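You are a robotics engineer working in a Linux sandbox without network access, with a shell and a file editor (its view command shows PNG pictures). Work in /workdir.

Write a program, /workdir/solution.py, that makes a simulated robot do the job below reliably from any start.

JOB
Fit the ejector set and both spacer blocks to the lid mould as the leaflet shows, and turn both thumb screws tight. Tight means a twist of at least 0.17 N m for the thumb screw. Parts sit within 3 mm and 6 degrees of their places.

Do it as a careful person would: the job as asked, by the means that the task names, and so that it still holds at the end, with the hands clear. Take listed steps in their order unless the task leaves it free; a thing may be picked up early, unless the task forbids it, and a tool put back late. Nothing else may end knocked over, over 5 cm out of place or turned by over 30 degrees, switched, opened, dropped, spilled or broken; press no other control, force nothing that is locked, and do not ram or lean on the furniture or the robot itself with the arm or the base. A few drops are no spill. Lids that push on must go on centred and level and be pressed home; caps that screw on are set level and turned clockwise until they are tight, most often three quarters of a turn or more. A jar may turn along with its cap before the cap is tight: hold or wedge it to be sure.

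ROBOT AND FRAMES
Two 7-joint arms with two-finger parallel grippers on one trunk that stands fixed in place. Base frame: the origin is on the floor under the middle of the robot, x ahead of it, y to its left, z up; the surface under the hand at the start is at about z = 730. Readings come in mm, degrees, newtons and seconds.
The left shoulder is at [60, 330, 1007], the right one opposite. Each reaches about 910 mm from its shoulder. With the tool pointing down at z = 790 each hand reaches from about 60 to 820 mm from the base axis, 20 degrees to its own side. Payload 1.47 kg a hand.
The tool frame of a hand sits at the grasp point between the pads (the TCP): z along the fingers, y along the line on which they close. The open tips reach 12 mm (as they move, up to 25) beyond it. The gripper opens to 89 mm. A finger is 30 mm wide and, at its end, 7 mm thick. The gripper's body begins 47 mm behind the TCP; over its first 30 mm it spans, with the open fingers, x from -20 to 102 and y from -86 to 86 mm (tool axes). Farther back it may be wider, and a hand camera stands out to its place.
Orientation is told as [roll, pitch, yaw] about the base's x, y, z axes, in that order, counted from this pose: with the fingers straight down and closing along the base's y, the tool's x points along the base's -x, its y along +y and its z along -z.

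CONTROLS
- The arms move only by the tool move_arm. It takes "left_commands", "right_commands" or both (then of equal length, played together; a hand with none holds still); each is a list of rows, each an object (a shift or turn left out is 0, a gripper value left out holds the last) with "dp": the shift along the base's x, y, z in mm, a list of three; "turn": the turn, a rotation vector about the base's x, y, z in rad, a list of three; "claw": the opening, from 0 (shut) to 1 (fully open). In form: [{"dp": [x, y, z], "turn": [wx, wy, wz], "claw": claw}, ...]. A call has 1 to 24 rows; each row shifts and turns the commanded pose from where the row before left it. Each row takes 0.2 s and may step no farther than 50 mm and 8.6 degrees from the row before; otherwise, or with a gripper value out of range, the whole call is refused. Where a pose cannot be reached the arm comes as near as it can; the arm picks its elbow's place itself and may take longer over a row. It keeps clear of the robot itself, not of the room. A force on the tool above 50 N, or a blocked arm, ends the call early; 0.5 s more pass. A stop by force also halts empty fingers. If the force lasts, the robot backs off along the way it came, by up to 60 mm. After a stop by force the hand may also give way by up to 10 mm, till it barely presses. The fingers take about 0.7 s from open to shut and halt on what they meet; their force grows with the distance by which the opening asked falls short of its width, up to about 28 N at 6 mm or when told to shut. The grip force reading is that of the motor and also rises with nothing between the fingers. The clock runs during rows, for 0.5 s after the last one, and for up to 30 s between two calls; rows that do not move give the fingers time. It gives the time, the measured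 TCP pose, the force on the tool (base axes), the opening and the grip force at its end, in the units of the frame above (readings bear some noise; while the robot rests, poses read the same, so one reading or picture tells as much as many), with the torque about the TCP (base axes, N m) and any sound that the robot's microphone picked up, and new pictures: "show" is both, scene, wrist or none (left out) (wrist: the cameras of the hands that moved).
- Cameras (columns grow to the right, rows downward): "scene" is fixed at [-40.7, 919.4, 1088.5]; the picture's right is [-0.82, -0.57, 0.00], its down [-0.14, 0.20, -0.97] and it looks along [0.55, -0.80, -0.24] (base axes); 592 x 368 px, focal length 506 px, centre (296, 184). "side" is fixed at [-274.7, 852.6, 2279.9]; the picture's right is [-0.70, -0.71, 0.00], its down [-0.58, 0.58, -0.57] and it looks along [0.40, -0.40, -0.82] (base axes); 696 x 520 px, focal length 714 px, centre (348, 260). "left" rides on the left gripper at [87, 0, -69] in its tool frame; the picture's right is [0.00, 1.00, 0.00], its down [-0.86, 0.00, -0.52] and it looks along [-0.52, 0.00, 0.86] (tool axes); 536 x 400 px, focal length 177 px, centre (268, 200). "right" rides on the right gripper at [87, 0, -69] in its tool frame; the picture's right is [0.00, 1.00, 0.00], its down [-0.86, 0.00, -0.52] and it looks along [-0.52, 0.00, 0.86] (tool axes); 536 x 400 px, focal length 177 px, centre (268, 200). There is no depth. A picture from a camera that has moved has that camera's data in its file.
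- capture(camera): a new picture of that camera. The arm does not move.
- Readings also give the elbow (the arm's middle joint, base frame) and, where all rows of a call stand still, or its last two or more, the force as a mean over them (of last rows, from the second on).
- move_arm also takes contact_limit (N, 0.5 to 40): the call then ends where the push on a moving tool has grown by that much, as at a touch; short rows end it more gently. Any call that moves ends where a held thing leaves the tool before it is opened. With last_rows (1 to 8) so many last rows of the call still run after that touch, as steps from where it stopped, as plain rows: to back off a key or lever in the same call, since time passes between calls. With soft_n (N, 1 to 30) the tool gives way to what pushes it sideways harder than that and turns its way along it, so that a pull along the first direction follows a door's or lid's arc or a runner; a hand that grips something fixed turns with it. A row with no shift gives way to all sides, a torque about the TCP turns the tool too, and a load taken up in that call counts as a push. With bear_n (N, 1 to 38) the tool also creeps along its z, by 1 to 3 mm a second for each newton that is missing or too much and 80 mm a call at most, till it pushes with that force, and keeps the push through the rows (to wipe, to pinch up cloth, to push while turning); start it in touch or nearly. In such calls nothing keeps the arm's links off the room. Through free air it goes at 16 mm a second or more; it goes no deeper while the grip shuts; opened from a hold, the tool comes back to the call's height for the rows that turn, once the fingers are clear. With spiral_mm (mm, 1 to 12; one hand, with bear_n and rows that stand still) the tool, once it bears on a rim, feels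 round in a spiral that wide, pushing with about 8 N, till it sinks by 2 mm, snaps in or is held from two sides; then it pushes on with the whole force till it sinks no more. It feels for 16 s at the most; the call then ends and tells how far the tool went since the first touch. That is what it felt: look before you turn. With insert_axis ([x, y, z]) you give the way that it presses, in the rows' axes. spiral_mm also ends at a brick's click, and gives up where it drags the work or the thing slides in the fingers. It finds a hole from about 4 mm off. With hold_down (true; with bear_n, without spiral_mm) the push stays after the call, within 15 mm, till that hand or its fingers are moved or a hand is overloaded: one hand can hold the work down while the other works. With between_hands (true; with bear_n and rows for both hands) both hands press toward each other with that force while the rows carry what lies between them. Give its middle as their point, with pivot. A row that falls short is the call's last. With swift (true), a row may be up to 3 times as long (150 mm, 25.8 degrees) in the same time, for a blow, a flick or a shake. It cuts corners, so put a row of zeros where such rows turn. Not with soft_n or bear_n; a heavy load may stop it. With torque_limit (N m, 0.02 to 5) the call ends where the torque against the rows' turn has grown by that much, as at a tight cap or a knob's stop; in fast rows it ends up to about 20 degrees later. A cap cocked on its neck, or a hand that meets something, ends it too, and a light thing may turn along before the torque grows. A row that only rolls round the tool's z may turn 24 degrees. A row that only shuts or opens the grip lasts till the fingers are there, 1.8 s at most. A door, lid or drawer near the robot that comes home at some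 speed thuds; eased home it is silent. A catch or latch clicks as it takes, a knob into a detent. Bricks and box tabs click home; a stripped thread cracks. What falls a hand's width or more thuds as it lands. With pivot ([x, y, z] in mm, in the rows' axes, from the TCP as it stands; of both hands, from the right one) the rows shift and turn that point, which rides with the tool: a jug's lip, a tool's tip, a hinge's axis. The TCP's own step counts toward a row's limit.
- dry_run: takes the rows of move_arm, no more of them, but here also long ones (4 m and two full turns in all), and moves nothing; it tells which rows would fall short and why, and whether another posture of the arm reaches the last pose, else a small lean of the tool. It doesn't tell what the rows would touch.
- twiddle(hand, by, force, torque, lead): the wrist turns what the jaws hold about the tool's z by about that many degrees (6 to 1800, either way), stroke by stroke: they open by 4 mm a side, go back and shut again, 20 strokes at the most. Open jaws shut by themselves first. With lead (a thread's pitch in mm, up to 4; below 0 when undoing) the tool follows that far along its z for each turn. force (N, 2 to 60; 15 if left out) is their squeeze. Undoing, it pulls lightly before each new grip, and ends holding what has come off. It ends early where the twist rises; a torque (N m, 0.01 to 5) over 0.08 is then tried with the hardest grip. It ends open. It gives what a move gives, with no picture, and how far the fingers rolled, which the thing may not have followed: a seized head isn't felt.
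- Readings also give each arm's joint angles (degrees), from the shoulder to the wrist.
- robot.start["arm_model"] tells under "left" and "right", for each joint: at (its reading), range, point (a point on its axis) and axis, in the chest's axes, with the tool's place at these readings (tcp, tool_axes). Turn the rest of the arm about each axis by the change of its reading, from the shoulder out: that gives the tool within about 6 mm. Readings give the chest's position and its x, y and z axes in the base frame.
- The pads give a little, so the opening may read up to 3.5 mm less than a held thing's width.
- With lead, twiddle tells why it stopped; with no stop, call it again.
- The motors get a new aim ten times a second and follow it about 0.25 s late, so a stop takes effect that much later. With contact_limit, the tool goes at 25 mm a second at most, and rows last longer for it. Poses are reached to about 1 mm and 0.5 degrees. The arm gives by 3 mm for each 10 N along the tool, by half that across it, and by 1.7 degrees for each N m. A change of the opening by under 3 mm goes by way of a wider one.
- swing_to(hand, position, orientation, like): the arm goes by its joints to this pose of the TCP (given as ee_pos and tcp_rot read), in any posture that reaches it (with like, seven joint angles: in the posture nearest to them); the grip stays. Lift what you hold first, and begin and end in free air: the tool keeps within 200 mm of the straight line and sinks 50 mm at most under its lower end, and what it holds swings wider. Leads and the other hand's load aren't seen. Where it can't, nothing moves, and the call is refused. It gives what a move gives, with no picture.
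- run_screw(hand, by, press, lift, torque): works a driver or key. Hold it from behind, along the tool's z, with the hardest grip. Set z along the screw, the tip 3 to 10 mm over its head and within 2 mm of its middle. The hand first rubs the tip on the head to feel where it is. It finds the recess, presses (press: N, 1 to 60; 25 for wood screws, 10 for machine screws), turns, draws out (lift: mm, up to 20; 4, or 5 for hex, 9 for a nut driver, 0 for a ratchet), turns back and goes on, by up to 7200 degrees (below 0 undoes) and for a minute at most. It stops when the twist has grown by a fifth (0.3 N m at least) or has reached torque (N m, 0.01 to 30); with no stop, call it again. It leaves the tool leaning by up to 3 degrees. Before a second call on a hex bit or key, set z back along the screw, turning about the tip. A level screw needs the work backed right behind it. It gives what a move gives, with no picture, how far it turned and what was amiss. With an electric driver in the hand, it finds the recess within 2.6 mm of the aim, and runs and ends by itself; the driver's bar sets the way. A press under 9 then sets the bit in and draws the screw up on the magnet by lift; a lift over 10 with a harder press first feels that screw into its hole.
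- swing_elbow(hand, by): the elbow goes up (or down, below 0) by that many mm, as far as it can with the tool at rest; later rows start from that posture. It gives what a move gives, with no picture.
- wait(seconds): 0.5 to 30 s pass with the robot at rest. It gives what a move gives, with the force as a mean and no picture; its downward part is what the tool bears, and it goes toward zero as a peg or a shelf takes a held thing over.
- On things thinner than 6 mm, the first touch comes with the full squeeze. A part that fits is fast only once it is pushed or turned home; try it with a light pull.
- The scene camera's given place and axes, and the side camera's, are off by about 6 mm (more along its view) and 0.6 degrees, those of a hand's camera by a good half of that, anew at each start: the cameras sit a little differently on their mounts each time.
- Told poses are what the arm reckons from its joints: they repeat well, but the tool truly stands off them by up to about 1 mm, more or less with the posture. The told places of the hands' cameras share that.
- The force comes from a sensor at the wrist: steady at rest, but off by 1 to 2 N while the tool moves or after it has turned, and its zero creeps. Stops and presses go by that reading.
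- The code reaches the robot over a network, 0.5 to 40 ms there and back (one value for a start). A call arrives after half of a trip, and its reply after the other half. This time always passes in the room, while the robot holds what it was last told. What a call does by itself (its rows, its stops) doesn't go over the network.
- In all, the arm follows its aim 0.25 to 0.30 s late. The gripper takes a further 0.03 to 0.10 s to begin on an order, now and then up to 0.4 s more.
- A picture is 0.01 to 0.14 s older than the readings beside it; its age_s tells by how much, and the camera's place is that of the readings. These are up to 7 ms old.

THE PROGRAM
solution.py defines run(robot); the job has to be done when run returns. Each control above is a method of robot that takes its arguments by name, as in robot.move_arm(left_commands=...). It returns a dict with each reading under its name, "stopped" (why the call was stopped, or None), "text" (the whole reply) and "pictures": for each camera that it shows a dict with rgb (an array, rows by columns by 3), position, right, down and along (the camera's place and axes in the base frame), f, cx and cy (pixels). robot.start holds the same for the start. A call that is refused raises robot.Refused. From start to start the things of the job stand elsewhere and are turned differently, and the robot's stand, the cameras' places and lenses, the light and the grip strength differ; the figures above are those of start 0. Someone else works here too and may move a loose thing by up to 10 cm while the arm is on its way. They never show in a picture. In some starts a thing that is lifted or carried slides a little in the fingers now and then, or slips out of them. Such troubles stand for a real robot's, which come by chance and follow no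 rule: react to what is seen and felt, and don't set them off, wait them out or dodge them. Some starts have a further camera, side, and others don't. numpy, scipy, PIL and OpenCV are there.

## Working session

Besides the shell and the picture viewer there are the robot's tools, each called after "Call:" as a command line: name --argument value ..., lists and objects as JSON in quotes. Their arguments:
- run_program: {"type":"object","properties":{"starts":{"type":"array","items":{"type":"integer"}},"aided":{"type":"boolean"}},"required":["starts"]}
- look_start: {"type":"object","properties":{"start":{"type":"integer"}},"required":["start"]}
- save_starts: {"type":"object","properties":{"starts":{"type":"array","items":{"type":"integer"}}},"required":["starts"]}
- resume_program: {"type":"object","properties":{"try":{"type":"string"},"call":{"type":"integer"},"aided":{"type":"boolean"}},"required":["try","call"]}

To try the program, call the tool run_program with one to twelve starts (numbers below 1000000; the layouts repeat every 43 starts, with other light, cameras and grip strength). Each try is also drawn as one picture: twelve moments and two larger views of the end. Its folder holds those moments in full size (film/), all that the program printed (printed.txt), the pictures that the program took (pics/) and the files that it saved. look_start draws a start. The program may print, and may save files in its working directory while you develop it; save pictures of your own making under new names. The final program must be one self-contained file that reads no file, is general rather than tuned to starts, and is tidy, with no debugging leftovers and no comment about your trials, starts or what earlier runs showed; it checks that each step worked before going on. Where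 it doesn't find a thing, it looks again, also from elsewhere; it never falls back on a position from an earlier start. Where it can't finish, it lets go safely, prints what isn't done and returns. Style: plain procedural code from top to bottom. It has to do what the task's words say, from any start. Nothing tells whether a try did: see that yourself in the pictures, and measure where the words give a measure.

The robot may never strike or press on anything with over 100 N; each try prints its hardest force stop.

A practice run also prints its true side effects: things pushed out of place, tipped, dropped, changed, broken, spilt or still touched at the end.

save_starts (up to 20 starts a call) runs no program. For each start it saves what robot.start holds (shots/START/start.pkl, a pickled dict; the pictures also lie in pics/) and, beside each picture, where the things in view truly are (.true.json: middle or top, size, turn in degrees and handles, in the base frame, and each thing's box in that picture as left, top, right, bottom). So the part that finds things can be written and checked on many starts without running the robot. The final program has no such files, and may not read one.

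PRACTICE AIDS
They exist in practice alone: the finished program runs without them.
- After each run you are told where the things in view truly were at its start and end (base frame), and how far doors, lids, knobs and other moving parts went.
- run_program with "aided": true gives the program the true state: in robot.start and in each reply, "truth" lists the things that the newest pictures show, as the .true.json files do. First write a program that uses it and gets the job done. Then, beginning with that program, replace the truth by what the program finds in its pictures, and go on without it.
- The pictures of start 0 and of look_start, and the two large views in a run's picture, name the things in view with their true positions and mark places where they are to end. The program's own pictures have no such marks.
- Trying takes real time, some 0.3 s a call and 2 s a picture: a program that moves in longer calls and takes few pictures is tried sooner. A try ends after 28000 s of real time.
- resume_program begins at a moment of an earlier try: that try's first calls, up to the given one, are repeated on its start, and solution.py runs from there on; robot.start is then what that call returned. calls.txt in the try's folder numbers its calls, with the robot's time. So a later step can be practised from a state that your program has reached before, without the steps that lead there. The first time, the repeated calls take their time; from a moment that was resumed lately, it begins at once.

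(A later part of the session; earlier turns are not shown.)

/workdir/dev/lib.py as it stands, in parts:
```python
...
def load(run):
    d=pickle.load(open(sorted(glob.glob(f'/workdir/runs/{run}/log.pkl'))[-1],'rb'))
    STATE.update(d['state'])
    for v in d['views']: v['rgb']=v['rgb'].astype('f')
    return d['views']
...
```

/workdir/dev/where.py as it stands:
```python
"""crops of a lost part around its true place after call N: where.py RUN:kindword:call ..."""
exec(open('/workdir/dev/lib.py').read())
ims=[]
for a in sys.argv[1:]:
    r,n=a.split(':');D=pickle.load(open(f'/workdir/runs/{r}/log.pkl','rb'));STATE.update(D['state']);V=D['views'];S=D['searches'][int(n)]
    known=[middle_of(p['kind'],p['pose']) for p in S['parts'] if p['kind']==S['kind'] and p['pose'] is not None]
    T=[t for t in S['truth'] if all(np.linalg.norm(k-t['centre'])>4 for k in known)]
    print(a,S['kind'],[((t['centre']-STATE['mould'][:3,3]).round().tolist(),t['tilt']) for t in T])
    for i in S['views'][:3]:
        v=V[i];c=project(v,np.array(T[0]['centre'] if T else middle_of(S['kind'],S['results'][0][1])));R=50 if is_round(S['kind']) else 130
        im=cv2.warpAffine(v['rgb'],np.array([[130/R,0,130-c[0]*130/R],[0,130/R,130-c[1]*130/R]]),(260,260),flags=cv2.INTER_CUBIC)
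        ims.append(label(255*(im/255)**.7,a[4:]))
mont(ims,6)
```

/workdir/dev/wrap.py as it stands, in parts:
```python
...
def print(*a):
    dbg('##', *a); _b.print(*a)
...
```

```bash
cd /workdir; python3 - <<'E'
import pickle,numpy as np,glob
D=pickle.load(open('runs/017_start40/log.pkl','rb'));C=D['calls']
for i in (678,681,683,687,689,690,692,693):
    r=C[i-1][2];print(i,np.round(r['left_joint angles']),r['left_ee_pos'],r['left_elbow'],r['right_elbow'])
print(C[689][2]['text'][-900:])
p=np.array(C[688][2]['left_ee_pos'])
for row in C[689][1]['left_commands']: p=p+row['dp'];print(p.round(),row.get('claw'),end=' ')
print()
for p in D['searches'][20]['parts']: print(p['kind'],p['pose'][:3,3].round(),p['spot'])
E
grep -n "INJECT\|=====" runs/017_start40/log.txt | tail -5; python3 dev/where.py 017_start33:13 017_start40:21
```

```text
678 [-16. -29. -13. 138.  -7.  71. -26.] [340.4, 503.8, 999.5] [-37.9, 313.1, 1288.1] [-24.0, -200.0, 1261.0]
681 [ 22.  20.  22. 108.  -9.  54. -24.] [462.4, -29.9, 881.2] [187.1, 258.0, 1266.0] [-24.0, -201.1, 1261.9]
683 [ 34.  47.  22.  74. -18.  62. -32.] [491.6, -165.9, 828.2] [254.1, 174.0, 1170.0] [-24.0, -201.1, 1261.9]
687 [ 34.  51.  21.  75. -19.  58. -31.] [493.2, -166.0, 789.3] [261.8, 167.9, 1154.1] [-24.0, -201.1, 1261.9]
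689 [ 34.  49.  22.  74. -19.  60. -31.] [493.9, -167.1, 807.4] [259.1, 171.0, 1161.1] [-24.0, -201.1, 1261.9]
690 [ 10.  36.  23.  82. -12.  62. -56.] [620.6, 25.0, 901.6] [262.9, 272.1, 1217.2] [-24.0, -201.1, 1261.9]
692 [ 10.  35.  23.  82. -12.  62. -56.] [620.2, 25.3, 905.3] [261.9, 272.1, 1217.9] [-24.0, -201.1, 1261.9]
693 [  7.  18.  26. 102.  -6.  57. -51.] [543.1, 38.0, 931.3] [194.2, 290.0, 1270.2] [-23.9, -200.0, 1261.0]
time_s: 1498.5
left_ee_pos: [620.6, 25.0, 901.6]
left_tcp_rot: [-1.5, 4.3, 89.7]
left_contact_force: [1.3, -1.3, -3.9]
left_moment: [0.39, 0.14, 0.04]
left_width: 22.1
left_grasp_force: 27.5
left_joint angles: [10.4, 35.6, 23.3, 82.0, -11.6, 61.7, -55.7]
left_elbow: [262.9, 272.1, 1217.2]
right_ee_pos: [341.6, -421.3, 998.8]
right_tcp_rot: [-0.2, 0.1, 179.9]
right_contact_force: [0.3, -0.4, 0.1]
right_moment: [0.02, 0.05, 0.03]
right_width: 30.7
right_grasp_force: 0.1
right_joint angles: [-48.9, -40.2, 24.4, 143.0, 16.2, 75.2, -34.1]
right_elbow: [-24.0, -201.1, 1261.9]
left joints allow a turn about the tool's z of: [130.0, -250.0]
chest position: [0.2, -0.4, 1006.9]
chest axes: [[1.0, -0.0001, -0.0001], [0.0001, 1.0, 0.0003], [0.0001, -0.0003, 1.0]]
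stops so far: 1
stopped in row 17 (left hand): the arm was blocked; the commanded pose is now the measured one
[ 507. -157.  804.] None [ 521. -148.  804.] None [ 535. -139.  816.] None [ 549. -130.  816.] None [ 556. -125.  838.] None [ 563. -121.  859.] None [ 577. -112.  859.] None [ 590. -103.  859.] None [604. -94. 859.] None [618. -85. 872.] None [617. -67. 872.] None [617. -50. 872.] None [616. -33. 872.] None [615. -16. 872.] None [614.   2. 872.] None [614.  19. 872.] None [613.  36. 872.] None 
guide pillar [548. 183. 771.] (0, 78)
guide pillar [548.  27. 771.] (0, -78)
pin plate [548. 106. 814.] (0, 0)
ejector pin [574.  57. 752.] (26, -48)
ejector pin [574. 153. 752.] (26, 48)
ejector pin [522.  57. 752.] (-26, -48)
ejector pin [522. 153. 752.] (-26, 48)
back plate [548. 106. 824.] (0, 0)
thumb screw [549. 144. 819.] (0, 38)
thumb screw [547.  67. 819.] (0, -38)
spacer block [498. 437. 741.] None
spring sleeve [549. 183. 794.] (0, 78)
spring sleeve [548.  27. 793.] (0, -78)
656:## INJECT back plate 11
770:===== thumb screw (0, 38)
817:===== thumb screw (0, -38)
861:===== spacer block (62, 0)
1265:===== spacer block (-62, 0)
017_start33:13 ejector pin [([-103.0, 183.0, 4.0], 88)]
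017_start40:21 spacer block [([31.0, -212.0, 20.0], 89)]
```

View /workdir/dev/a.png

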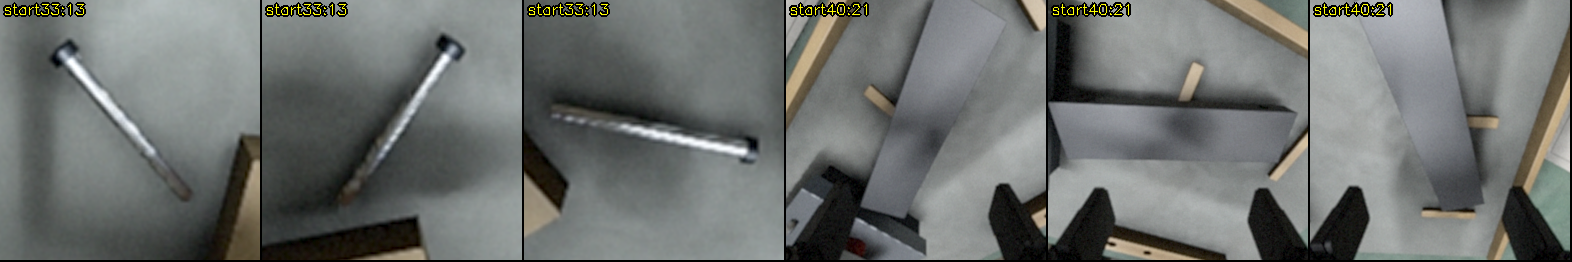

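```bash
cd /workdir && wc -l src/*.py && cat dev/build.sh dev/wrap.py dev/ed.py && cat src/00_head.py src/20_motion.py
```

```text
  133 src/00_head.py
   53 src/10_geometry.py
  223 src/15_shapes.py
  128 src/20_motion.py
   66 src/30_pictures.py
  120 src/35_fitting.py
  195 src/37_search.py
   81 src/40_calibrate.py
  217 src/50_planning.py
  101 src/55_travel.py
  177 src/60_finding.py
  331 src/70_handling.py
   35 src/90_run.py
 1860 total
#!/bin/bash
cd /workdir; cat src/*.py "$@" dev/wrap.py > solution.py; python3 dev/lint.py solution.py


import builtins as _b, pickle as _pk, traceback as _tb, time as _tm, sys as _sys
_OUT = []
_VIEWS = []
_CALLS = []
def dbg(*a):
    _OUT.append(' '.join(str(np.round(x, 2).tolist()) if isinstance(x, (np.ndarray, float, np.floating)) else str(x) for x in a))
def print(*a):
    dbg('##', *a); _b.print(*a)
def mark(view, kind, before, after, others=()):
    _VIEWS[view['id']].setdefault('marks', []).append((kind, before, after, others))
_SEARCHES = []
def _things(r):
    tr = r.get('truth') or []
    return tr['things'] if isinstance(tr, dict) else tr
def note_search(part, views, low, high, samples, apart, seats, results):
    k = part['kind']
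    tr = {tuple(t['centre']): t for v in views for t in _things(_VIEWS[v['id']]) if t['name'] == k}
    _SEARCHES.append(dict(kind=k, views=[v['id'] for v in views], args=(low, high, samples, apart, seats), results=results, truth=list(tr.values()), parts=[dict(p) for p in STATE['parts'] if p is not part]))
    dbg('search', len(_SEARCHES) - 1, k, samples, *['%.2f/%d/%.1f' % (a, min([np.linalg.norm(middle_of(k, P) - c) for c in tr], default=-1), P[2, 2]) for a, P in results[:3]], (middle_of(k, results[0][1]) - STATE['mould'][:3, 3]).round())
    if samples < 50000: mark(views[len(views) // 2], k, results[1][1], results[0][1])
_order = order
def order(name, **kw):
    stack = [f.name for f in _tb.extract_stack()[:-1] if f.name not in ('play', '<module>', '<listcomp>')]
    try:
        r = _order(name, **kw)
    except Exception as e:
        dbg('REFUSED', name, e); raise
    _CALLS.append((name, kw, {k: v for k, v in r.items() if k != 'pictures'}))
    h = kw.get('hand') or ('left' if 'left_commands' in kw else 'right')
    if h + '_ee_pos' in r:
        known = ('left_', 'right_', 'chest', 'time_s', 'left joints', 'right joints')
        extra = [l[:70] for l in r['text'].split('\n') if not l.startswith(known)]
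        dbg(len(_CALLS), '%.0fs' % r['time_s'], '/'.join(s for s in stack[-3:]), h[0], r[h + '_ee_pos'], r[h + '_tcp_rot'], 'F', np.round(r.get(h + '_mean force', r[h + '_contact_force']), 1), 'M', r[h + '_moment'], 'w', r[h + '_width'], r[h + '_grasp_force'], *extra)
    else:
        dbg(len(_CALLS), name, r['text'][:400].replace('\n', ' | '))
    return r
_as_view = as_view
def as_view(hand, picture):
    v = _as_view(hand, picture)
    stack = [f.name for f in _tb.extract_stack()[:-1]]
    _VIEWS.append(dict(v, rgb=np.asarray(picture['rgb'], np.uint8), call=len(_CALLS), stack=stack[-5:], truth=STATE['reading'].get('truth'), tag=STATE.get('tag')))
    v['id'] = len(_VIEWS) - 1
    tag = STATE.pop('tag', None) or ''
    tr = STATE['reading'].get('truth') or []
    tr = tr['things'] if isinstance(tr, dict) else tr
    tr = sorted([t for t in tr if t['name'] in tag], key=lambda t: np.linalg.norm(np.array(t['centre']) - v['tool'][:3, 3]))[:1]
    dbg('   view', len(_VIEWS) - 1, tag, *[(t['centre'], t['yaw'], t['tilt']) for t in tr])
    return v
_run = run
def run(robot):
    t = _tm.time()
    try:
        _run(robot)
    except Exception:
        dbg(_tb.format_exc()); _b.print(_tb.format_exc()[-600:])
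    dbg('real', _tm.time() - t, 'cpu', _tm.process_time())
    open('log.txt', 'w').write('\n'.join(_OUT) + '\n')
    _pk.dump({'views': _VIEWS, 'calls': _CALLS, 'searches': _SEARCHES, 'state': {k: v for k, v in STATE.items() if k not in ('robot', 'reading', 'views')}}, open('log.pkl', 'wb'))
def sub(p, *pairs):
    p='/workdir/'+p; s=open(p).read()
    for a,b in zip(pairs[::2],pairs[1::2]):
        assert s.count(a)==1,(p,s.count(a),a)
        s=s.replace(a,b)
    open(p,'w').write(s)
"""Fits the ejector set and both spacer blocks to the lid mould, in the leaflet's order.

Lengths are in mm and angles in degrees. Poses are 4 x 4 matrices in the base frame unless named
otherwise. The mould's frame lies in the middle of its foot, x away from the robot and y along it.
A part's frame lies in the middle of its underside, as the part stands when it is fitted.
"""

import contextlib
import functools
import itertools

import cv2
import numpy as np
from scipy import ndimage
from scipy.optimize import least_squares
from scipy.spatial.transform import Rotation

# ---------------------------------------------------------------- the robot

UP = np.array([0.0, 0.0, 1.0])
POINTING_DOWN = np.diag([-1.0, 1.0, -1.0])
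HANDS = ("left", "right")
SHOULDER = {"left": np.array([60.0, 330.0, 1007.0]), "right": np.array([60.0, -330.0, 1007.0])}
WRIST = np.array([0.0, 0.0, -247.0])
WRIST_BULK = 140.0
WRIST_REACH = (215.0, 714.0)
FULL_OPENING = 89.0
HALF_FINGER = 15.0
RELEASE_ROOM = 9.0

# ---------------------------------------------------------------- the kit

TABLE_Z = 730.0
BOARD_THICKNESS = 12.0
MOULD_TOP = 52.0
PILLAR_SPOTS = [(0, 78), (0, -78)]
PIN_SPOTS = [(26, -48), (26, 48), (-26, -48), (-26, 48)]
SCREW_SPOTS = [(0, 38), (0, -38)]
SPACER_SPOTS = [(62, 0), (-62, 0)]
DOWEL_SPOTS = [(0, 70), (0, -70)]
MOULD_HOLES = [(*spot, 6.3) for spot in PILLAR_SPOTS] + [(*spot, 3.5) for spot in PIN_SPOTS]

# Solids are (round or not, x, y, half size in x, half size in y, lowest z, highest z).
FIXTURES = [
    (False, 100, 0, 345, 590, -50, -BOARD_THICKNESS),                       # table
    (False, -40, 0, 170, 440, -BOARD_THICKNESS, 0),                         # board
    (False, 125, 0, 5, 440, 0, 24),                                         # its rail
    (False, 0, 0, 75, 115, 0, MOULD_TOP),                                   # mould
    (False, -155, 270, 13, 89, 0, 22),                                      # rack of the pins
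    (False, -155, -270, 13, 98, 0, 22),                                     # rack of pillars and screws
    *[(False, 50, y, 35, 5, 0, 9) for y in (-333, -207, 207, 333)],         # battens under the plates
    *[(True, x, y, 4, 4, MOULD_TOP, 65) for x, _ in SPACER_SPOTS for _, y in DOWEL_SPOTS],
]
LEAFLET = [(False, 260 + 18 * step, 0, 100, 300, -12, 18 + 30 * step) for step in range(9)]

PLATE_RIM = [(37, 33), (37, 92), (34, 95), (-34, 95), (-37, 92), (-37, 33), (-22, 27.5), (-22, -27.5),
             (-37, -33), (-37, -92), (-34, -95), (34, -95), (37, -92), (37, -33), (22, -27.5), (22, 27.5)]
PLATE_SOLIDS = [(False, 0, 63, 37, 32, 0, 10), (False, 0, -63, 37, 32, 0, 10), (False, 0, 0, 22, 31, 0, 10)]
PLATE_HOLES = [(*spot, 6.4) for spot in PILLAR_SPOTS] + [(*spot, 3.2) for spot in SCREW_SPOTS]

# In the leaflet's order.
# stores: where the kit keeps such parts.  spots, level: where they belong.
# travel: the way down from first meeting their counterpart.  mates: their points that must line up.
# holds: for fitting, best first, as (height on the part, width there, reach of the finger tips past it).
# other holds: further ones, for getting them out of a tight spot.
# drops: heights over their place from which they may slide home by themselves.
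# rests: turns about their y in which they come to lie.  asides: turns about y and x for laying them down.
PARTS = {
    "guide pillar": {
        "solids": [(True, 0, 0, 4.5, 4.5, 0, 3), (True, 0, 0, 6, 6, 3, 67), (True, 0, 0, 4.5, 4.5, 67, 70)],
        "rings": [(4.5, 0), (4.5, 70)], "holes": [], "height": 70, "either end up": True,
        "stores": [(-155, -192, 0), (-155, -242, 0)], "spots": PILLAR_SPOTS, "level": 30, "travel": 22,
        "mates": [(0, 0)], "holds": [(57, 12, 13), (61, 12, 9)], "other holds": [(35, 12, 8)],
        "drops": [0, 6], "rests": [90, 90, 90, 0], "asides": [(90, 0), (0, 0)]},
    "spring sleeve": {
        "solids": [(True, 0, 0, 12.5, 12.5, 0, 20)],
        "rings": [(12.25, 0.5), (12.1, 20)], "holes": [(0, 0, 6.6)], "height": 20, "either end up": True,
        "stores": [], "spots": PILLAR_SPOTS, "level": 52, "travel": 48,
        "mates": [(0, 0)], "holds": [(11.5, 25, 8.5), (14, 25, 6)], "other holds": [],
        "drops": [0, 6, 12, 20, 28], "rests": [0, 90], "asides": [(0, 0), (90, 0)]},
    "pin plate": {
        "solids": PLATE_SOLIDS, "rim": PLATE_RIM,
        "holes": PLATE_HOLES + [(*spot, 5.4) for spot in PIN_SPOTS], "height": 10, "either end up": False,
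        "stores": [(50, 270, 9)], "spots": [(0, 0)], "level": 72, "travel": 28,
        "mates": PILLAR_SPOTS, "holds": [(5, 44, 11), (5, 44, 7), (5.7, 44, 4.2)], "other holds": [(5.7, 74, 4.2)],
        "drops": [0], "rests": [0], "asides": [(0, 0)]},
    "ejector pin": {
        "solids": [(True, 0, 0, 2.5, 2.5, 0, 68), (True, 0, 0, 5, 5, 68, 72)],
        "rings": [(2, 0), (5, 68), (4.7, 72)], "holes": [], "height": 72, "either end up": False,
        "stores": [(-155, y, 0) for y in (201, 247, 293, 339)], "spots": PIN_SPOTS, "level": 10, "travel": 68,
        "mates": [(0, 0)], "holds": [(70, 10, 14)], "other holds": [(48, 5, 8), (22, 5, 8)],
        "drops": [22, 30, 38], "rests": [88, 88, 88, 88, 0, 180], "asides": [(88, 0), (60, 0)]},
    "back plate": {
        "solids": PLATE_SOLIDS, "rim": PLATE_RIM,
        "holes": PLATE_HOLES, "height": 10, "either end up": False,
        "stores": [(50, -270, 9)], "spots": [(0, 0)], "level": 82, "travel": 18,
        "mates": PILLAR_SPOTS, "holds": [(5, 44, 9), (5.7, 44, 4.2)], "other holds": [(5.7, 74, 4.2)],
        "drops": [0, 6], "rests": [0], "asides": [(0, 0)]},
    "thumb screw": {
        "solids": [(True, 0, 0, 2.5, 2.5, 0, 15), (True, 0, 0, 5.5, 5.5, 15, 25), (True, 0, 0, 12.3, 12.3, 25, 38)],
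        "rings": [(2, 0), (5.5, 15), (12.3, 25), (12, 38)], "holes": [], "height": 38, "either end up": False,
        "stores": [(-155, -294, 7), (-155, -348, 7)], "spots": SCREW_SPOTS, "level": 81, "travel": 11,
        "mates": [(0, 0)], "holds": [(31.5, 25, 10.5)], "other holds": [(18, 11, 8)],
        "drops": [0], "rests": [90, 90, 68, 68, 0, 180], "asides": [(90, 0), (60, 0)]},
    "spacer block": {
        "solids": [(False, 0, 0, 11, 95, 0, 48)], "rim": [(11, 95), (-11, 95), (-11, -95), (11, -95)],
        "holes": [(*spot, 4.6) for spot in DOWEL_SPOTS], "height": 48, "either end up": True,
        "stores": [], "spots": SPACER_SPOTS, "level": 52, "travel": 13,
        "mates": DOWEL_SPOTS, "holds": [(35, 22, 13), (39, 22, 9)], "other holds": [],
        "drops": [0], "rests": [0, 90], "asides": [(0, 0), (0, 90), (90, 0)]},
}
RACKED = ("guide pillar", "ejector pin", "thumb screw")
SCREW_SEAT = 77.0
SCREW_LEAD = 1.0
SCREW_TORQUE = 0.25

# ---------------------------------------------------------------- looking for parts

TABLE_AREA = np.array([[-245, -540], [118, 540]])
SURVEYS = [[(-180, 110, 0), (-170, 360, 0), (5, 370, 0), (5, 130, 0)],
           [(-90, 0, 60), (-200, 200, 60), (-110, 420, 40), (60, 280, 70), (60, 220, -70), (-90, 300, -70)]]

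STATE = {}


class Trouble(Exception):
    """A step did not work out and may be tried again."""


class Impossible(Exception):
    """The job cannot be finished."""


# ---------------------------------------------------------------- moving the arms

def order(name, **arguments):
    """Calls a control of the robot and keeps its readings."""
    reply = getattr(STATE["robot"], name)(**arguments)
    if "left_ee_pos" in reply:
        STATE["reading"] = reply
    return reply


def reading(hand, name):
    return np.array(STATE["reading"][f"{hand}_{name}"], float)


def tool_pose(hand):
    """The pose read, less the small offset by which this arm disagrees with the other."""
    axes = Rotation.from_euler("xyz", reading(hand, "tcp_rot"), degrees=True).as_matrix()
    return STATE["offset"][hand] @ frame(reading(hand, "ee_pos"), axes @ POINTING_DOWN)


def tool_axes(yaw, lean=0.0):
    """Fingers down and turned by yaw; a lean over 0 lifts the camera's side."""
    return turn_about(UP, yaw) @ turn_about([0, 1, 0], lean) @ POINTING_DOWN


def bearing(hand, place):
    return np.degrees(np.arctan2(place[1] - SHOULDER[hand][1], place[0] - SHOULDER[hand][0]))


def yaw_and_tilt(hand, pose):
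    """The tool's yaw, within the one turn that the wrist allows there, and its tilt vector."""
    tilt = turn_between(-UP, pose[:3, 2])
    level = Rotation.from_rotvec(-tilt).apply(pose[:3, 0])
    start = bearing(hand, pose[:3, 3])
    return start + (np.degrees(np.arctan2(-level[1], -level[0])) - start) % 360, tilt


def poses_between(hand, start, end, step=40.0, angle=7.5):
    (yaw0, tilt0), (yaw1, tilt1) = yaw_and_tilt(hand, start), yaw_and_tilt(hand, end)
    if abs(yaw1 - yaw0) > 345:
        yaw1 -= 360 * np.sign(yaw1 - yaw0)
    turn = abs(yaw1 - yaw0) + np.degrees(np.linalg.norm(tilt1 - tilt0))
    way = end[:3, 3] - start[:3, 3]
    count = int(np.ceil(max(np.linalg.norm(way) / step, turn / angle, 1)))
    return [frame(start[:3, 3] + way * share,
                  Rotation.from_rotvec(tilt0 + (tilt1 - tilt0) * share).as_matrix()
                  @ tool_axes(yaw0 + (yaw1 - yaw0) * share))
            for share in np.arange(1, count + 1) / count]


def rows_through(hand, goals, step=40.0, angle=7.5):
    poses = [tool_pose(hand)]
    for goal in goals:
        poses += poses_between(hand, poses[-1], goal, step, angle)
    return [{"dp": (b[:3, 3] - a[:3, 3]).tolist(),
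             "turn": Rotation.from_matrix(b[:3, :3] @ a[:3, :3].T).as_rotvec().tolist()}
            for a, b in zip(poses, poses[1:])]


def play(hand, rows, **options):
    """Runs any number of rows. Returns why they were stopped, or None."""
    for first in range(0, len(rows), 24):
        reply = order("move_arm", **{f"{hand}_commands": rows[first:first + 24]}, **options)
        part = STATE["held"][hand]
        if part is not None and ("left the tool" in reply["text"] or reading(hand, "width") < 0.4 * part["width"]):
            STATE["held"][hand] = None
            lose(part, tool_pose(hand)[:3, 3])
            raise Trouble(f"the {part['kind']} left the fingers")
        if "leant on" in reply["text"] and rows[first].get("dp", UP)[2] < 0:
            STATE["blocked"].append((hand, tool_pose(hand)))
            raise Trouble(f"the {hand} arm met something")
        if reply["stopped"]:
            return reply["stopped"]
    return None


def lose(part, near):
    """Notes that a part has to be looked for."""
    part.update({"pose": None, "near": near, "spot": None})


def still(count):
    return [{"dp": [0.0, 0.0, 0.0]} for _ in range(count)]


def go(hand, *goals, opening=None, step=40.0, **options):
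    """Goes through some poses. Returns why it was stopped, or None."""
    for first in range(0, len(goals), 16):
        rows = rows_through(hand, goals[first:first + 16], step)
        if opening is not None:
            rows[0]["claw"] = float(min(opening / FULL_OPENING, 1.0))
        stopped = play(hand, rows, **options)
        if stopped:
            return stopped
    return None


def shift(hand, way, step=40.0, rest=0, **options):
    count = int(np.ceil(max(np.linalg.norm(way) / step, 1)))
    rows = [{"dp": (np.array(way, float) / count).tolist()} for _ in range(count)]
    return play(hand, rows + still(rest), **options)


def set_opening(hand, opening):
    play(hand, [{"claw": float(np.clip(opening / FULL_OPENING, 0.0, 1.0))}] + still(2))
    return float(reading(hand, "width"))


def lift_elbow(hand):
    """Swings an elbow as high as it goes, if the robot lets it."""
    with contextlib.suppress(STATE["robot"].Refused):
        order("swing_elbow", hand=hand, by=300)


def swing(hand, pose):
    """Goes to a pose by the joints, with the elbow up. False if the robot refuses."""
    sign = 1 if hand == "right" else -1
    heading = bearing(hand, pose[:3, 3])
    wrist = 180 + heading - yaw_and_tilt(hand, pose)[0]
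    angles = Rotation.from_matrix(pose[:3, :3] @ POINTING_DOWN).as_euler("xyz", degrees=True)
    try:
        order("swing_to", hand=hand, position=pose[:3, 3].tolist(), orientation=angles.tolist(),
              like=[float(sign * heading), 0, 0, 110, 0, 70, float(sign * wrist)])
    except STATE["robot"].Refused:
        return False
    return True
```

```bash
cd /workdir && cat src/40_calibrate.py src/55_travel.py src/60_finding.py
```

```text
# ---------------------------------------------------------------- finding the mould

def hole_map(view, points, radius, cell):
    """How much each point of a table looks like the middle of a dark hole, from 0 to 1."""
    shade = np.log(sample(view["rgb"].mean(2), project(view, points)) + 8)
    shade = ndimage.gaussian_filter(shade, 0.3 * radius / cell)
    reach = (radius + 4) / cell
    around = [np.roll(shade, (round(reach * np.cos(a)), round(reach * np.sin(a))), (0, 1))
              for a in np.arange(8) * np.pi / 4]
    return np.clip((np.min(around, 0) - shade) / 0.6, 0, 1)


def search_mould(view, guess, half_x, half_y, yaws, cell):
    """The pose near a guess at which the mould's six holes match best, and the match."""
    points = grid(guess @ frame([0, 0, MOULD_TOP]), half_x + 100, half_y + 100, cell)
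    maps = {radius: ndimage.gaussian_filter(
                ndimage.maximum_filter(hole_map(view, points, radius, cell), round(7 / cell) | 1), 1)
            for radius in {hole[2] for hole in MOULD_HOLES}}
    best = (0.0, guess)
    for yaw in yaws:
        axes = turn_about(UP, yaw)
        score = np.mean([np.roll(maps[radius], np.round(-axes[:2] @ [x, y, 0] / cell).astype(int), (0, 1))
                         for x, y, radius in MOULD_HOLES], 0)
        if score.max() > best[0]:
            place = points[np.unravel_index(score.argmax(), score.shape)]
            best = (score.max(), frame(place - UP * MOULD_TOP, guess[:3, :3] @ axes))
    return best


def find_mould():
    """The rough pose of the mould's foot, from high above."""
    guess = frame([520, 0, TABLE_Z + BOARD_THICKNESS])
    found = []
    for x, y, z in ((510, 170, 1010), (420, 150, 1010), (600, 150, 1030), (500, 330, 1010)):
        for hand in HANDS:
            pose = frame([x, np.sign(SHOULDER[hand][1]) * y, z], tool_axes(180))
            if not swing(hand, pose):
                go(hand, pose)
            found.append(search_mould(look(hand), guess, 200, 260, range(-30, 31, 2), 1.5))
        score, pose = max(found, key=lambda result: result[0])
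        if score > 0.75:
            break
    if score < 0.55:
        raise Trouble("the lid mould is not in sight")
    return pose


def calibrate(hand):
    """Finds how a hand's camera truly sits, and the mould, by viewing its holes from all round."""
    rough, told = STATE["mould"], STATE["mount"][hand]
    sightings = []
    views = [(180, 0, 60, 105), (180, -20, 62, 90), (180, 22, 25, 75), (90, 0, 30, 70),
             (135, 0, 45, 75), (180, 0, 65, 50), (225, 0, 45, 75), (270, 0, 30, 70)]
    for yaw, lean, ahead, height in views:
        place = turn_about(UP, yaw) @ [ahead, 0, MOULD_TOP + height]
        go(hand, rough @ frame(place, tool_axes(yaw, lean)))
        view = look(hand)
        near = search_mould(view, rough, 15, 15, range(-4, 5), 1.0)[1]
        for x, y, radius in MOULD_HOLES:
            hole = find_hole(view, near @ frame([x, y, MOULD_TOP]), radius, reach=8)
            if hole is not None:
                sightings.append((view, [x, y, MOULD_TOP], project(view, hole)))
    if len(sightings) < 20:
        raise Trouble("the holes of the mould are not seen well")

    def solution(x):
        return nudged(told, x[:6]), nudged(rough, [x[6], x[7], x[8], 0, 0, x[9]])

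    def misfit(x):
        mount, mould = solution(x)
        return np.concatenate([project(view, apply(mould, hole), view["tool"] @ mount) - pixel
                               for view, hole, pixel in sightings])

    result = least_squares(misfit, least_squares(misfit, np.zeros(10)).x, loss="soft_l1", f_scale=0.3)
    dbg("calib", hand, len(sightings), result.x, np.median(np.abs(result.fun)), solution(result.x)[1][:3, 3], heading_of(solution(result.x)[1][:3, 0]))
    if np.median(np.abs(result.fun)) > 0.6:
        raise Trouble("the views of the mould do not agree")
    STATE["mount"][hand], mould = solution(result.x)
    return mould


# ---------------------------------------------------------------- getting about

def skyline(without=None):
    """The heights that a moving hand has to stay above: close over the board, with more room over other things."""
    heights = ndimage.maximum_filter(height_map(surroundings(without) + [(STATE["mould"], LEAFLET)]), 11)
    return heights + np.where(heights < STATE["mould"][2, 3] + 1, 15, 18).astype(np.float32)


def clear_heights(poses, cloud, heights):
    """For each of some poses, the least z at which points that ride with it stay above a height map."""
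    poses = np.array(poses)
    points = cloud @ poses[:, :3, :3].transpose(0, 2, 1) + poses[:, None, :3, 3]
    return poses[:, 2, 3] + (height_under(heights, points[..., :2]) - points[..., 2]).max(1)


def lowest_point(pose, opening):
    return apply(pose, gripper_skin(opening))[:, 2].min()


def follow(hand, poses, goal, step, opening=None):
    """Goes straight up to the first of some poses, through them, and straight down to a goal."""
    stopped = go(hand, poses[0], step=step / 2) if poses[0][2, 3] > tool_pose(hand)[2, 3] + 1 else None
    stopped = stopped or go(hand, *poses[1:], opening=opening, step=step)
    if not stopped and max(pose_gap(tool_pose(hand), poses[-1])) > 20:
        stopped = "the pose is out of reach"
    if not stopped and is_steep(goal):
        lift_elbow(hand)
    if not stopped and poses[-1][2, 3] > goal[2, 3] + 1:
        stopped = go(hand, goal, step=step / 2)
    if stopped:
        raise Trouble(f"the {hand} arm did not get there: {stopped}")


def travel(hand, goal, opening):
    """Takes an empty hand to a pose, high enough to pass over a part whose place is not known."""
    poses = [tool_pose(hand)] + poses_between(hand, tool_pose(hand), goal, 36.0, 7.0)
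    cloud = np.concatenate([gripper_skin(opening), gripper_skin(round(float(reading(hand, "width")))), wrist_skin()])
    needed = clear_heights(poses, cloud, np.maximum(skyline(), float(STATE["mould"][2, 3] + 115)))
    needed = ndimage.maximum_filter1d(np.maximum(needed, [pose[2, 3] for pose in poses]), 3)
    heights = np.minimum(np.maximum.accumulate(needed), np.maximum.accumulate(needed[::-1])[::-1])
    follow(hand, list(map(at_height, poses, heights)), goal, 48.0, opening)


def carry(hand, place):
    """Carries the held part to a pose: low, and by the way on which a fall would do the least harm."""
    part, start = STATE["held"][hand], tool_pose(hand)
    goal, body = place @ inverse(part["in hand"]), apply(part["in hand"], part_skin(part["kind"]))
    cloud, heights = np.concatenate([gripper_skin(part["width"]), body, wrist_skin()]), skyline(part)
    ground = ndimage.minimum_filter(height_map(surroundings(part), 150.0), 17)
    turns = [start] + poses_between(hand, start, goal)

    def way_by(corner, points):
        poses = [start] + poses_between(hand, start, corner, 18.0, 7.0) + poses_between(hand, corner, at_height(goal, start[2, 3]), 18.0, 7.0)
        needed = clear_heights(poses, points, heights)
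        needed[[0, -1]] = np.maximum(needed[[0, -1]], [start[2, 3], goal[2, 3]])
        needed = ndimage.grey_closing(ndimage.maximum_filter1d(needed, 3), 3)
        poses = np.array(list(map(at_height, poses, needed)))
        middles = (poses @ np.append(body.mean(0), 1))[:, None, :2]
        falls = (poses[:, 2, :3] @ body.T).min(1) + needed - height_under(ground, middles)[:, 0]
        return ((falls + 15) ** 1.5 * (1 + np.abs(np.gradient(needed)) / 25)).sum(), poses

    corners = [frame([*(start[:2, 3] + share * (goal - start)[:2, 3] + [x, y]), start[2, 3]], turns[turned][:3, :3])
               for share, x, y, turned in itertools.product((0.3, 0.8), range(-120, 121, 30), range(-120, 121, 40), (0, len(turns) // 2, -1))]
    corners.sort(key=lambda corner: way_by(corner, cloud[::7])[0])
    ways = (way_by(corner, cloud)[1] for corner in corners)
    ways = (poses for poses in ways if all(reach_cost(hand, pose) < np.inf for pose in poses[2:-2]))
    for poses in itertools.islice(ways, 0, 60, 5):
        if within_reach(hand, poses[::-(len(poses) // 8 + 1)][::-1]):
            break
    else:
        poses = way_by(turns[len(turns) // 2], cloud)[1]
    follow(hand, poses, goal, 26.0)


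def rise(hand, height):
    """Lifts the lowest point of a hand to a height over the board, unless it is higher."""
    way = STATE["mould"][2, 3] + height - lowest_point(tool_pose(hand), 40)
    if way > 2:
        shift(hand, way * UP, step=25.0)


def park(hand):
    """Takes a hand up and out to its own side, unless it is there."""
    side = np.sign(SHOULDER[hand][1])
    pose = frame([340, side * max(420, side * STATE["mould"][1, 3] + 400), 1000], tool_axes(180))
    if pose_gap(tool_pose(hand), pose)[0] > 20:
        rise(hand, max(140, height_map(surroundings()).max() + 15 - STATE["mould"][2, 3]))
        go(hand, pose)


def take_turn(hand):
    """Parks the other hand, and brings this arm's elbow back up if it has strayed."""
    park(HANDS[1 - HANDS.index(hand)])
    elbow = (reading(hand, "elbow") - SHOULDER[hand]) @ turn_about(UP, bearing(hand, apply(tool_pose(hand), WRIST)))
    if abs(elbow[1]) > 110 or np.abs(reading(hand, "joint angles")[[2, 4]]).max() > 65:
        rise(hand, 205)
        pose = frame([470, np.sign(SHOULDER[hand][1]) * 250, 1010], tool_axes(180))
        go(hand, pose)
        swing(hand, pose)


# ---------------------------------------------------------------- finding the parts

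def viewpoints(hand, point, height):
    """Three tool poses from which a hand's camera sees a point from different sides, and their cost."""
    poses, total = [], 0.0
    for turn in (110, 180, 250):
        choices = []
        for more, ahead, lean in itertools.product((0, 30, -30), (20, -15, 55), (0, 20, -15)):
            yaw = bearing(hand, point) + turn + more
            pose = frame(point + turn_about(UP, yaw) @ [ahead, 0, height], tool_axes(yaw, lean))
            pose = at_height(pose, max(pose[2, 3], STATE["mould"][2, 3] + 85))
            cost = reach_cost(hand, moved(pose, 60 * UP)) + abs(more) / 15 + abs(ahead - 20) / 30 + abs(lean) / 15
            choices.append((cost, pose))
        for cost, pose in sorted(choices, key=lambda choice: choice[0]):
            if cost < np.inf and clearance(pose, 88, []) > 11:
                poses.append(at_height(pose, max(pose[2, 3], *clear_heights([pose], gripper_skin(88), skyline()))))
                total += cost - 20
                break
    return total, poses


def look_at(point, height):
    """Pictures of a point from several sides, by the hand that gets there best."""
    options = {hand: viewpoints(hand, point, height) for hand in HANDS}
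    hand = min(HANDS, key=lambda name: options[name][0])
    return look_from(hand, options[hand][1])


def look_from(hand, poses):
    take_turn(hand)
    views = []
    for pose in poses:
        try:
            travel(hand, pose, FULL_OPENING)
        except Trouble:
            rise(hand, 140)
        STATE["tag"] = "look"  # dbg
        views.append(look(hand))
    return views


def survey(stations):
    """Pictures of the whole board, from (x, y, yaw) in the mould's frame and their mirror images."""
    views = []
    for hand in HANDS[::-1]:
        side = np.sign(SHOULDER[hand][1])
        poses = [STATE["mould"] @ frame([x, side * y, 185], tool_axes(180 + side * yaw)) for x, y, yaw in stations]
        views += look_from(hand, poses)
    return views


def seats_for(part):
    """For each free store of a part, and for its place, the poses in which it may have dropped into it."""
    kind, shape = part["kind"], PARTS[part["kind"]]
    seats = [STATE["mould"] @ frame(store) for store in shape["stores"]]
    if kind == STATE["step"][0]:
        seats.append(home_of(*STATE["step"]))
    taken = [other["pose"] for other in STATE["parts"] if other["kind"] == kind and other["pose"] is not None]
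    return [np.concatenate([spread(moved(seat, height * UP), (1, 0, 0), (0, 1, 0), 1.5, 0.75)
                            for height in range(0, shape["travel"], 2)])
            for seat in seats if all(pose_gap(seat, pose)[0] > 10 for pose in taken)]


def pin_is_seated(views, home):
    """Whether a recess of the pin plate shows the even face of a pin's head, and no hole."""
    disc = grid(frame(), 4, 4, 0.5).reshape(-1, 3)
    disc = disc[np.linalg.norm(disc, axis=1) < 3.7] + UP * PARTS["ejector pin"]["height"]
    discs = spread(home, (1, 0, 0), (0, 1, 0), 2.0, 0.5)[:, None, :3, 3] + disc
    unevenness = [np.log(sample(view["rgb"].mean(2), project(view, discs)) + 25).std(1).min()
                  for view in views if sample(free_mask(view), project(view, discs)).all()]
    dbg("seated", np.array(unevenness))
    return bool(unevenness) and np.median(unevenness) < 0.15


def sure_match(kind):
    return 0.43 if PARTS[kind]["stores"] else 0.5


def least_match(kind):
    return 0.3 if is_round(kind) else 0.5


def shows_well(view, part):
    eye, points = camera_pose(view)[:3, 3], apply(part["pose"], core_of(part["kind"]))
    return np.linalg.norm(points - eye, axis=1).max() < 330 and sample(free_mask(view), project(view, points)[None]).all() \
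        and (first_hit(surroundings(part), eye, points, 5.0) > 1).all()


def miss_parts(views):
    """The kinds of the loose parts that some pictures should show well and do not; these are noted as lost."""
    missing = []
    for part in STATE["parts"]:
        kind, pose = part["kind"], part["pose"]
        if pose is not None and part["spot"] is None and kind not in RACKED:
            matches = [best_shift([view], kind, [pose], 4, 1.0, surroundings(part))[0][0]
                       for view in views if shows_well(view, part)]
            if matches and max(matches) < 0.45:
                dbg("missing", kind, np.array(matches))
                lose(part, middle_of(kind, pose))
                missing.append(kind)
    return missing


def search_round(part, views, point, reach, samples, apart):
    corner = STATE["mould"][:2, 3]
    low, high = (np.clip(point[:2] + way, corner + TABLE_AREA[0], corner + TABLE_AREA[1]) for way in (-reach, reach))
    seats = [seat for seat in seats_for(part) if np.abs(seat[0, :2, 3] - point[:2]).max() < reach]
    results = search(part, views, low, high, samples, apart, seats)
    note_search(part, views, low, high, samples, apart, seats, results)  # dbg
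    return results


def pick_out(part, views, point, reach, tried):
    """Looks closely at the likeliest places in some pictures, until one of them surely shows the part."""
    kind = part["kind"]
    miss_parts(views)
    for match, pose in search_round(part, views, point, reach, 250000, 15 if is_round(kind) else 40)[:3]:
        middle = middle_of(kind, pose)
        if match < 0.22 or any(np.linalg.norm(middle - middle_of(kind, old)) < 10 for _, old in tried):
            continue
        close = look_at(middle, 55 if is_round(kind) else 85)
        if close:
            tried.append(search_round(part, close, middle, 25, 30000, 8)[0])
            if tried[-1][0] > sure_match(kind):
                return True
    return False


def find(part, overview=None):
    """Looks for a part: near where it was last, then all over the table."""
    STATE["looking for"] = part  # dbg
    tried, middle = [], STATE["mould"][:3, 3]
    if overview is not None:
        sure = pick_out(part, overview, middle, 600, tried)
    else:
        near, home = np.append(part.get("near", middle)[:2], middle[2]), home_of(*STATE["step"])
        if part["kind"] == STATE["step"][0] == "ejector pin" and np.linalg.norm(near - home[:3, 3]) < 40 \
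                and pin_is_seated(look_at(middle_of("ejector pin", home), 85), home):
            part.update({"pose": home, "stayed": True})
            return
        sure = pick_out(part, look_at(near, 150), near, 170, tried)
    for stations in SURVEYS:
        sure = sure or pick_out(part, survey(stations), middle, 600, tried)
    match, pose = max(tried, key=lambda result: result[0], default=(0, None))
    if match > 0.72 * sure_match(part["kind"]):
        part["pose"] = tidied(part["kind"], pose)
        part["stayed"] = "near" in part and np.linalg.norm((middle_of(part["kind"], pose) - part["near"])[:2]) < 3


def take_stock():
    """Lists all parts: those in their stores, and the loose ones where they are found."""
    for kind, shape in PARTS.items():
        STATE["parts"] += [{"kind": kind, "pose": STATE["mould"] @ frame(store), "spot": None} for store in shape["stores"]]
    overview = survey(SURVEYS[0])
    for kind in ("spacer block", "spring sleeve"):
        for _ in PARTS[kind]["spots"]:
            STATE["parts"].append({"kind": kind, "pose": None, "spot": None})
            find(STATE["parts"][-1], overview)


def confirm(part, view, reach):
    """Refits a part near where it is thought to be. False if the picture does not show it there."""
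    kind, others, pose = part["kind"], surroundings(part), part["pose"]
    if kind in ("guide pillar", "ejector pin") and pose[2, 2] > 0.99:
        pose = refine([view], kind, pose, np.array([0.4, 0.4, 0.2, 1.0, 1.0, 0.01]), others,
                      (4.0, 3.0, 2.0, 1.5), pose @ frame(11 * UP))
    else:
        pose = best_shift([view], kind, [pose], reach, 1.0, others)[0][1]
        pose = refine([view], kind, pose, np.array([2, 2, 0.3, 0.2, 0.2, 3]), others)
    match = edge_match([view], kind, [pose], others)[0]
    dbg("confirm", kind, match, middle_of(kind, pose) - middle_of(kind, part["pose"]), "turn", pose_gap(pose, part["pose"])[1])
    mark(view, kind, part["pose"], pose, others)  # dbg
    if match > least_match(kind):
        part["pose"] = pose
    return match > least_match(kind) or part.get("stayed", False)
```

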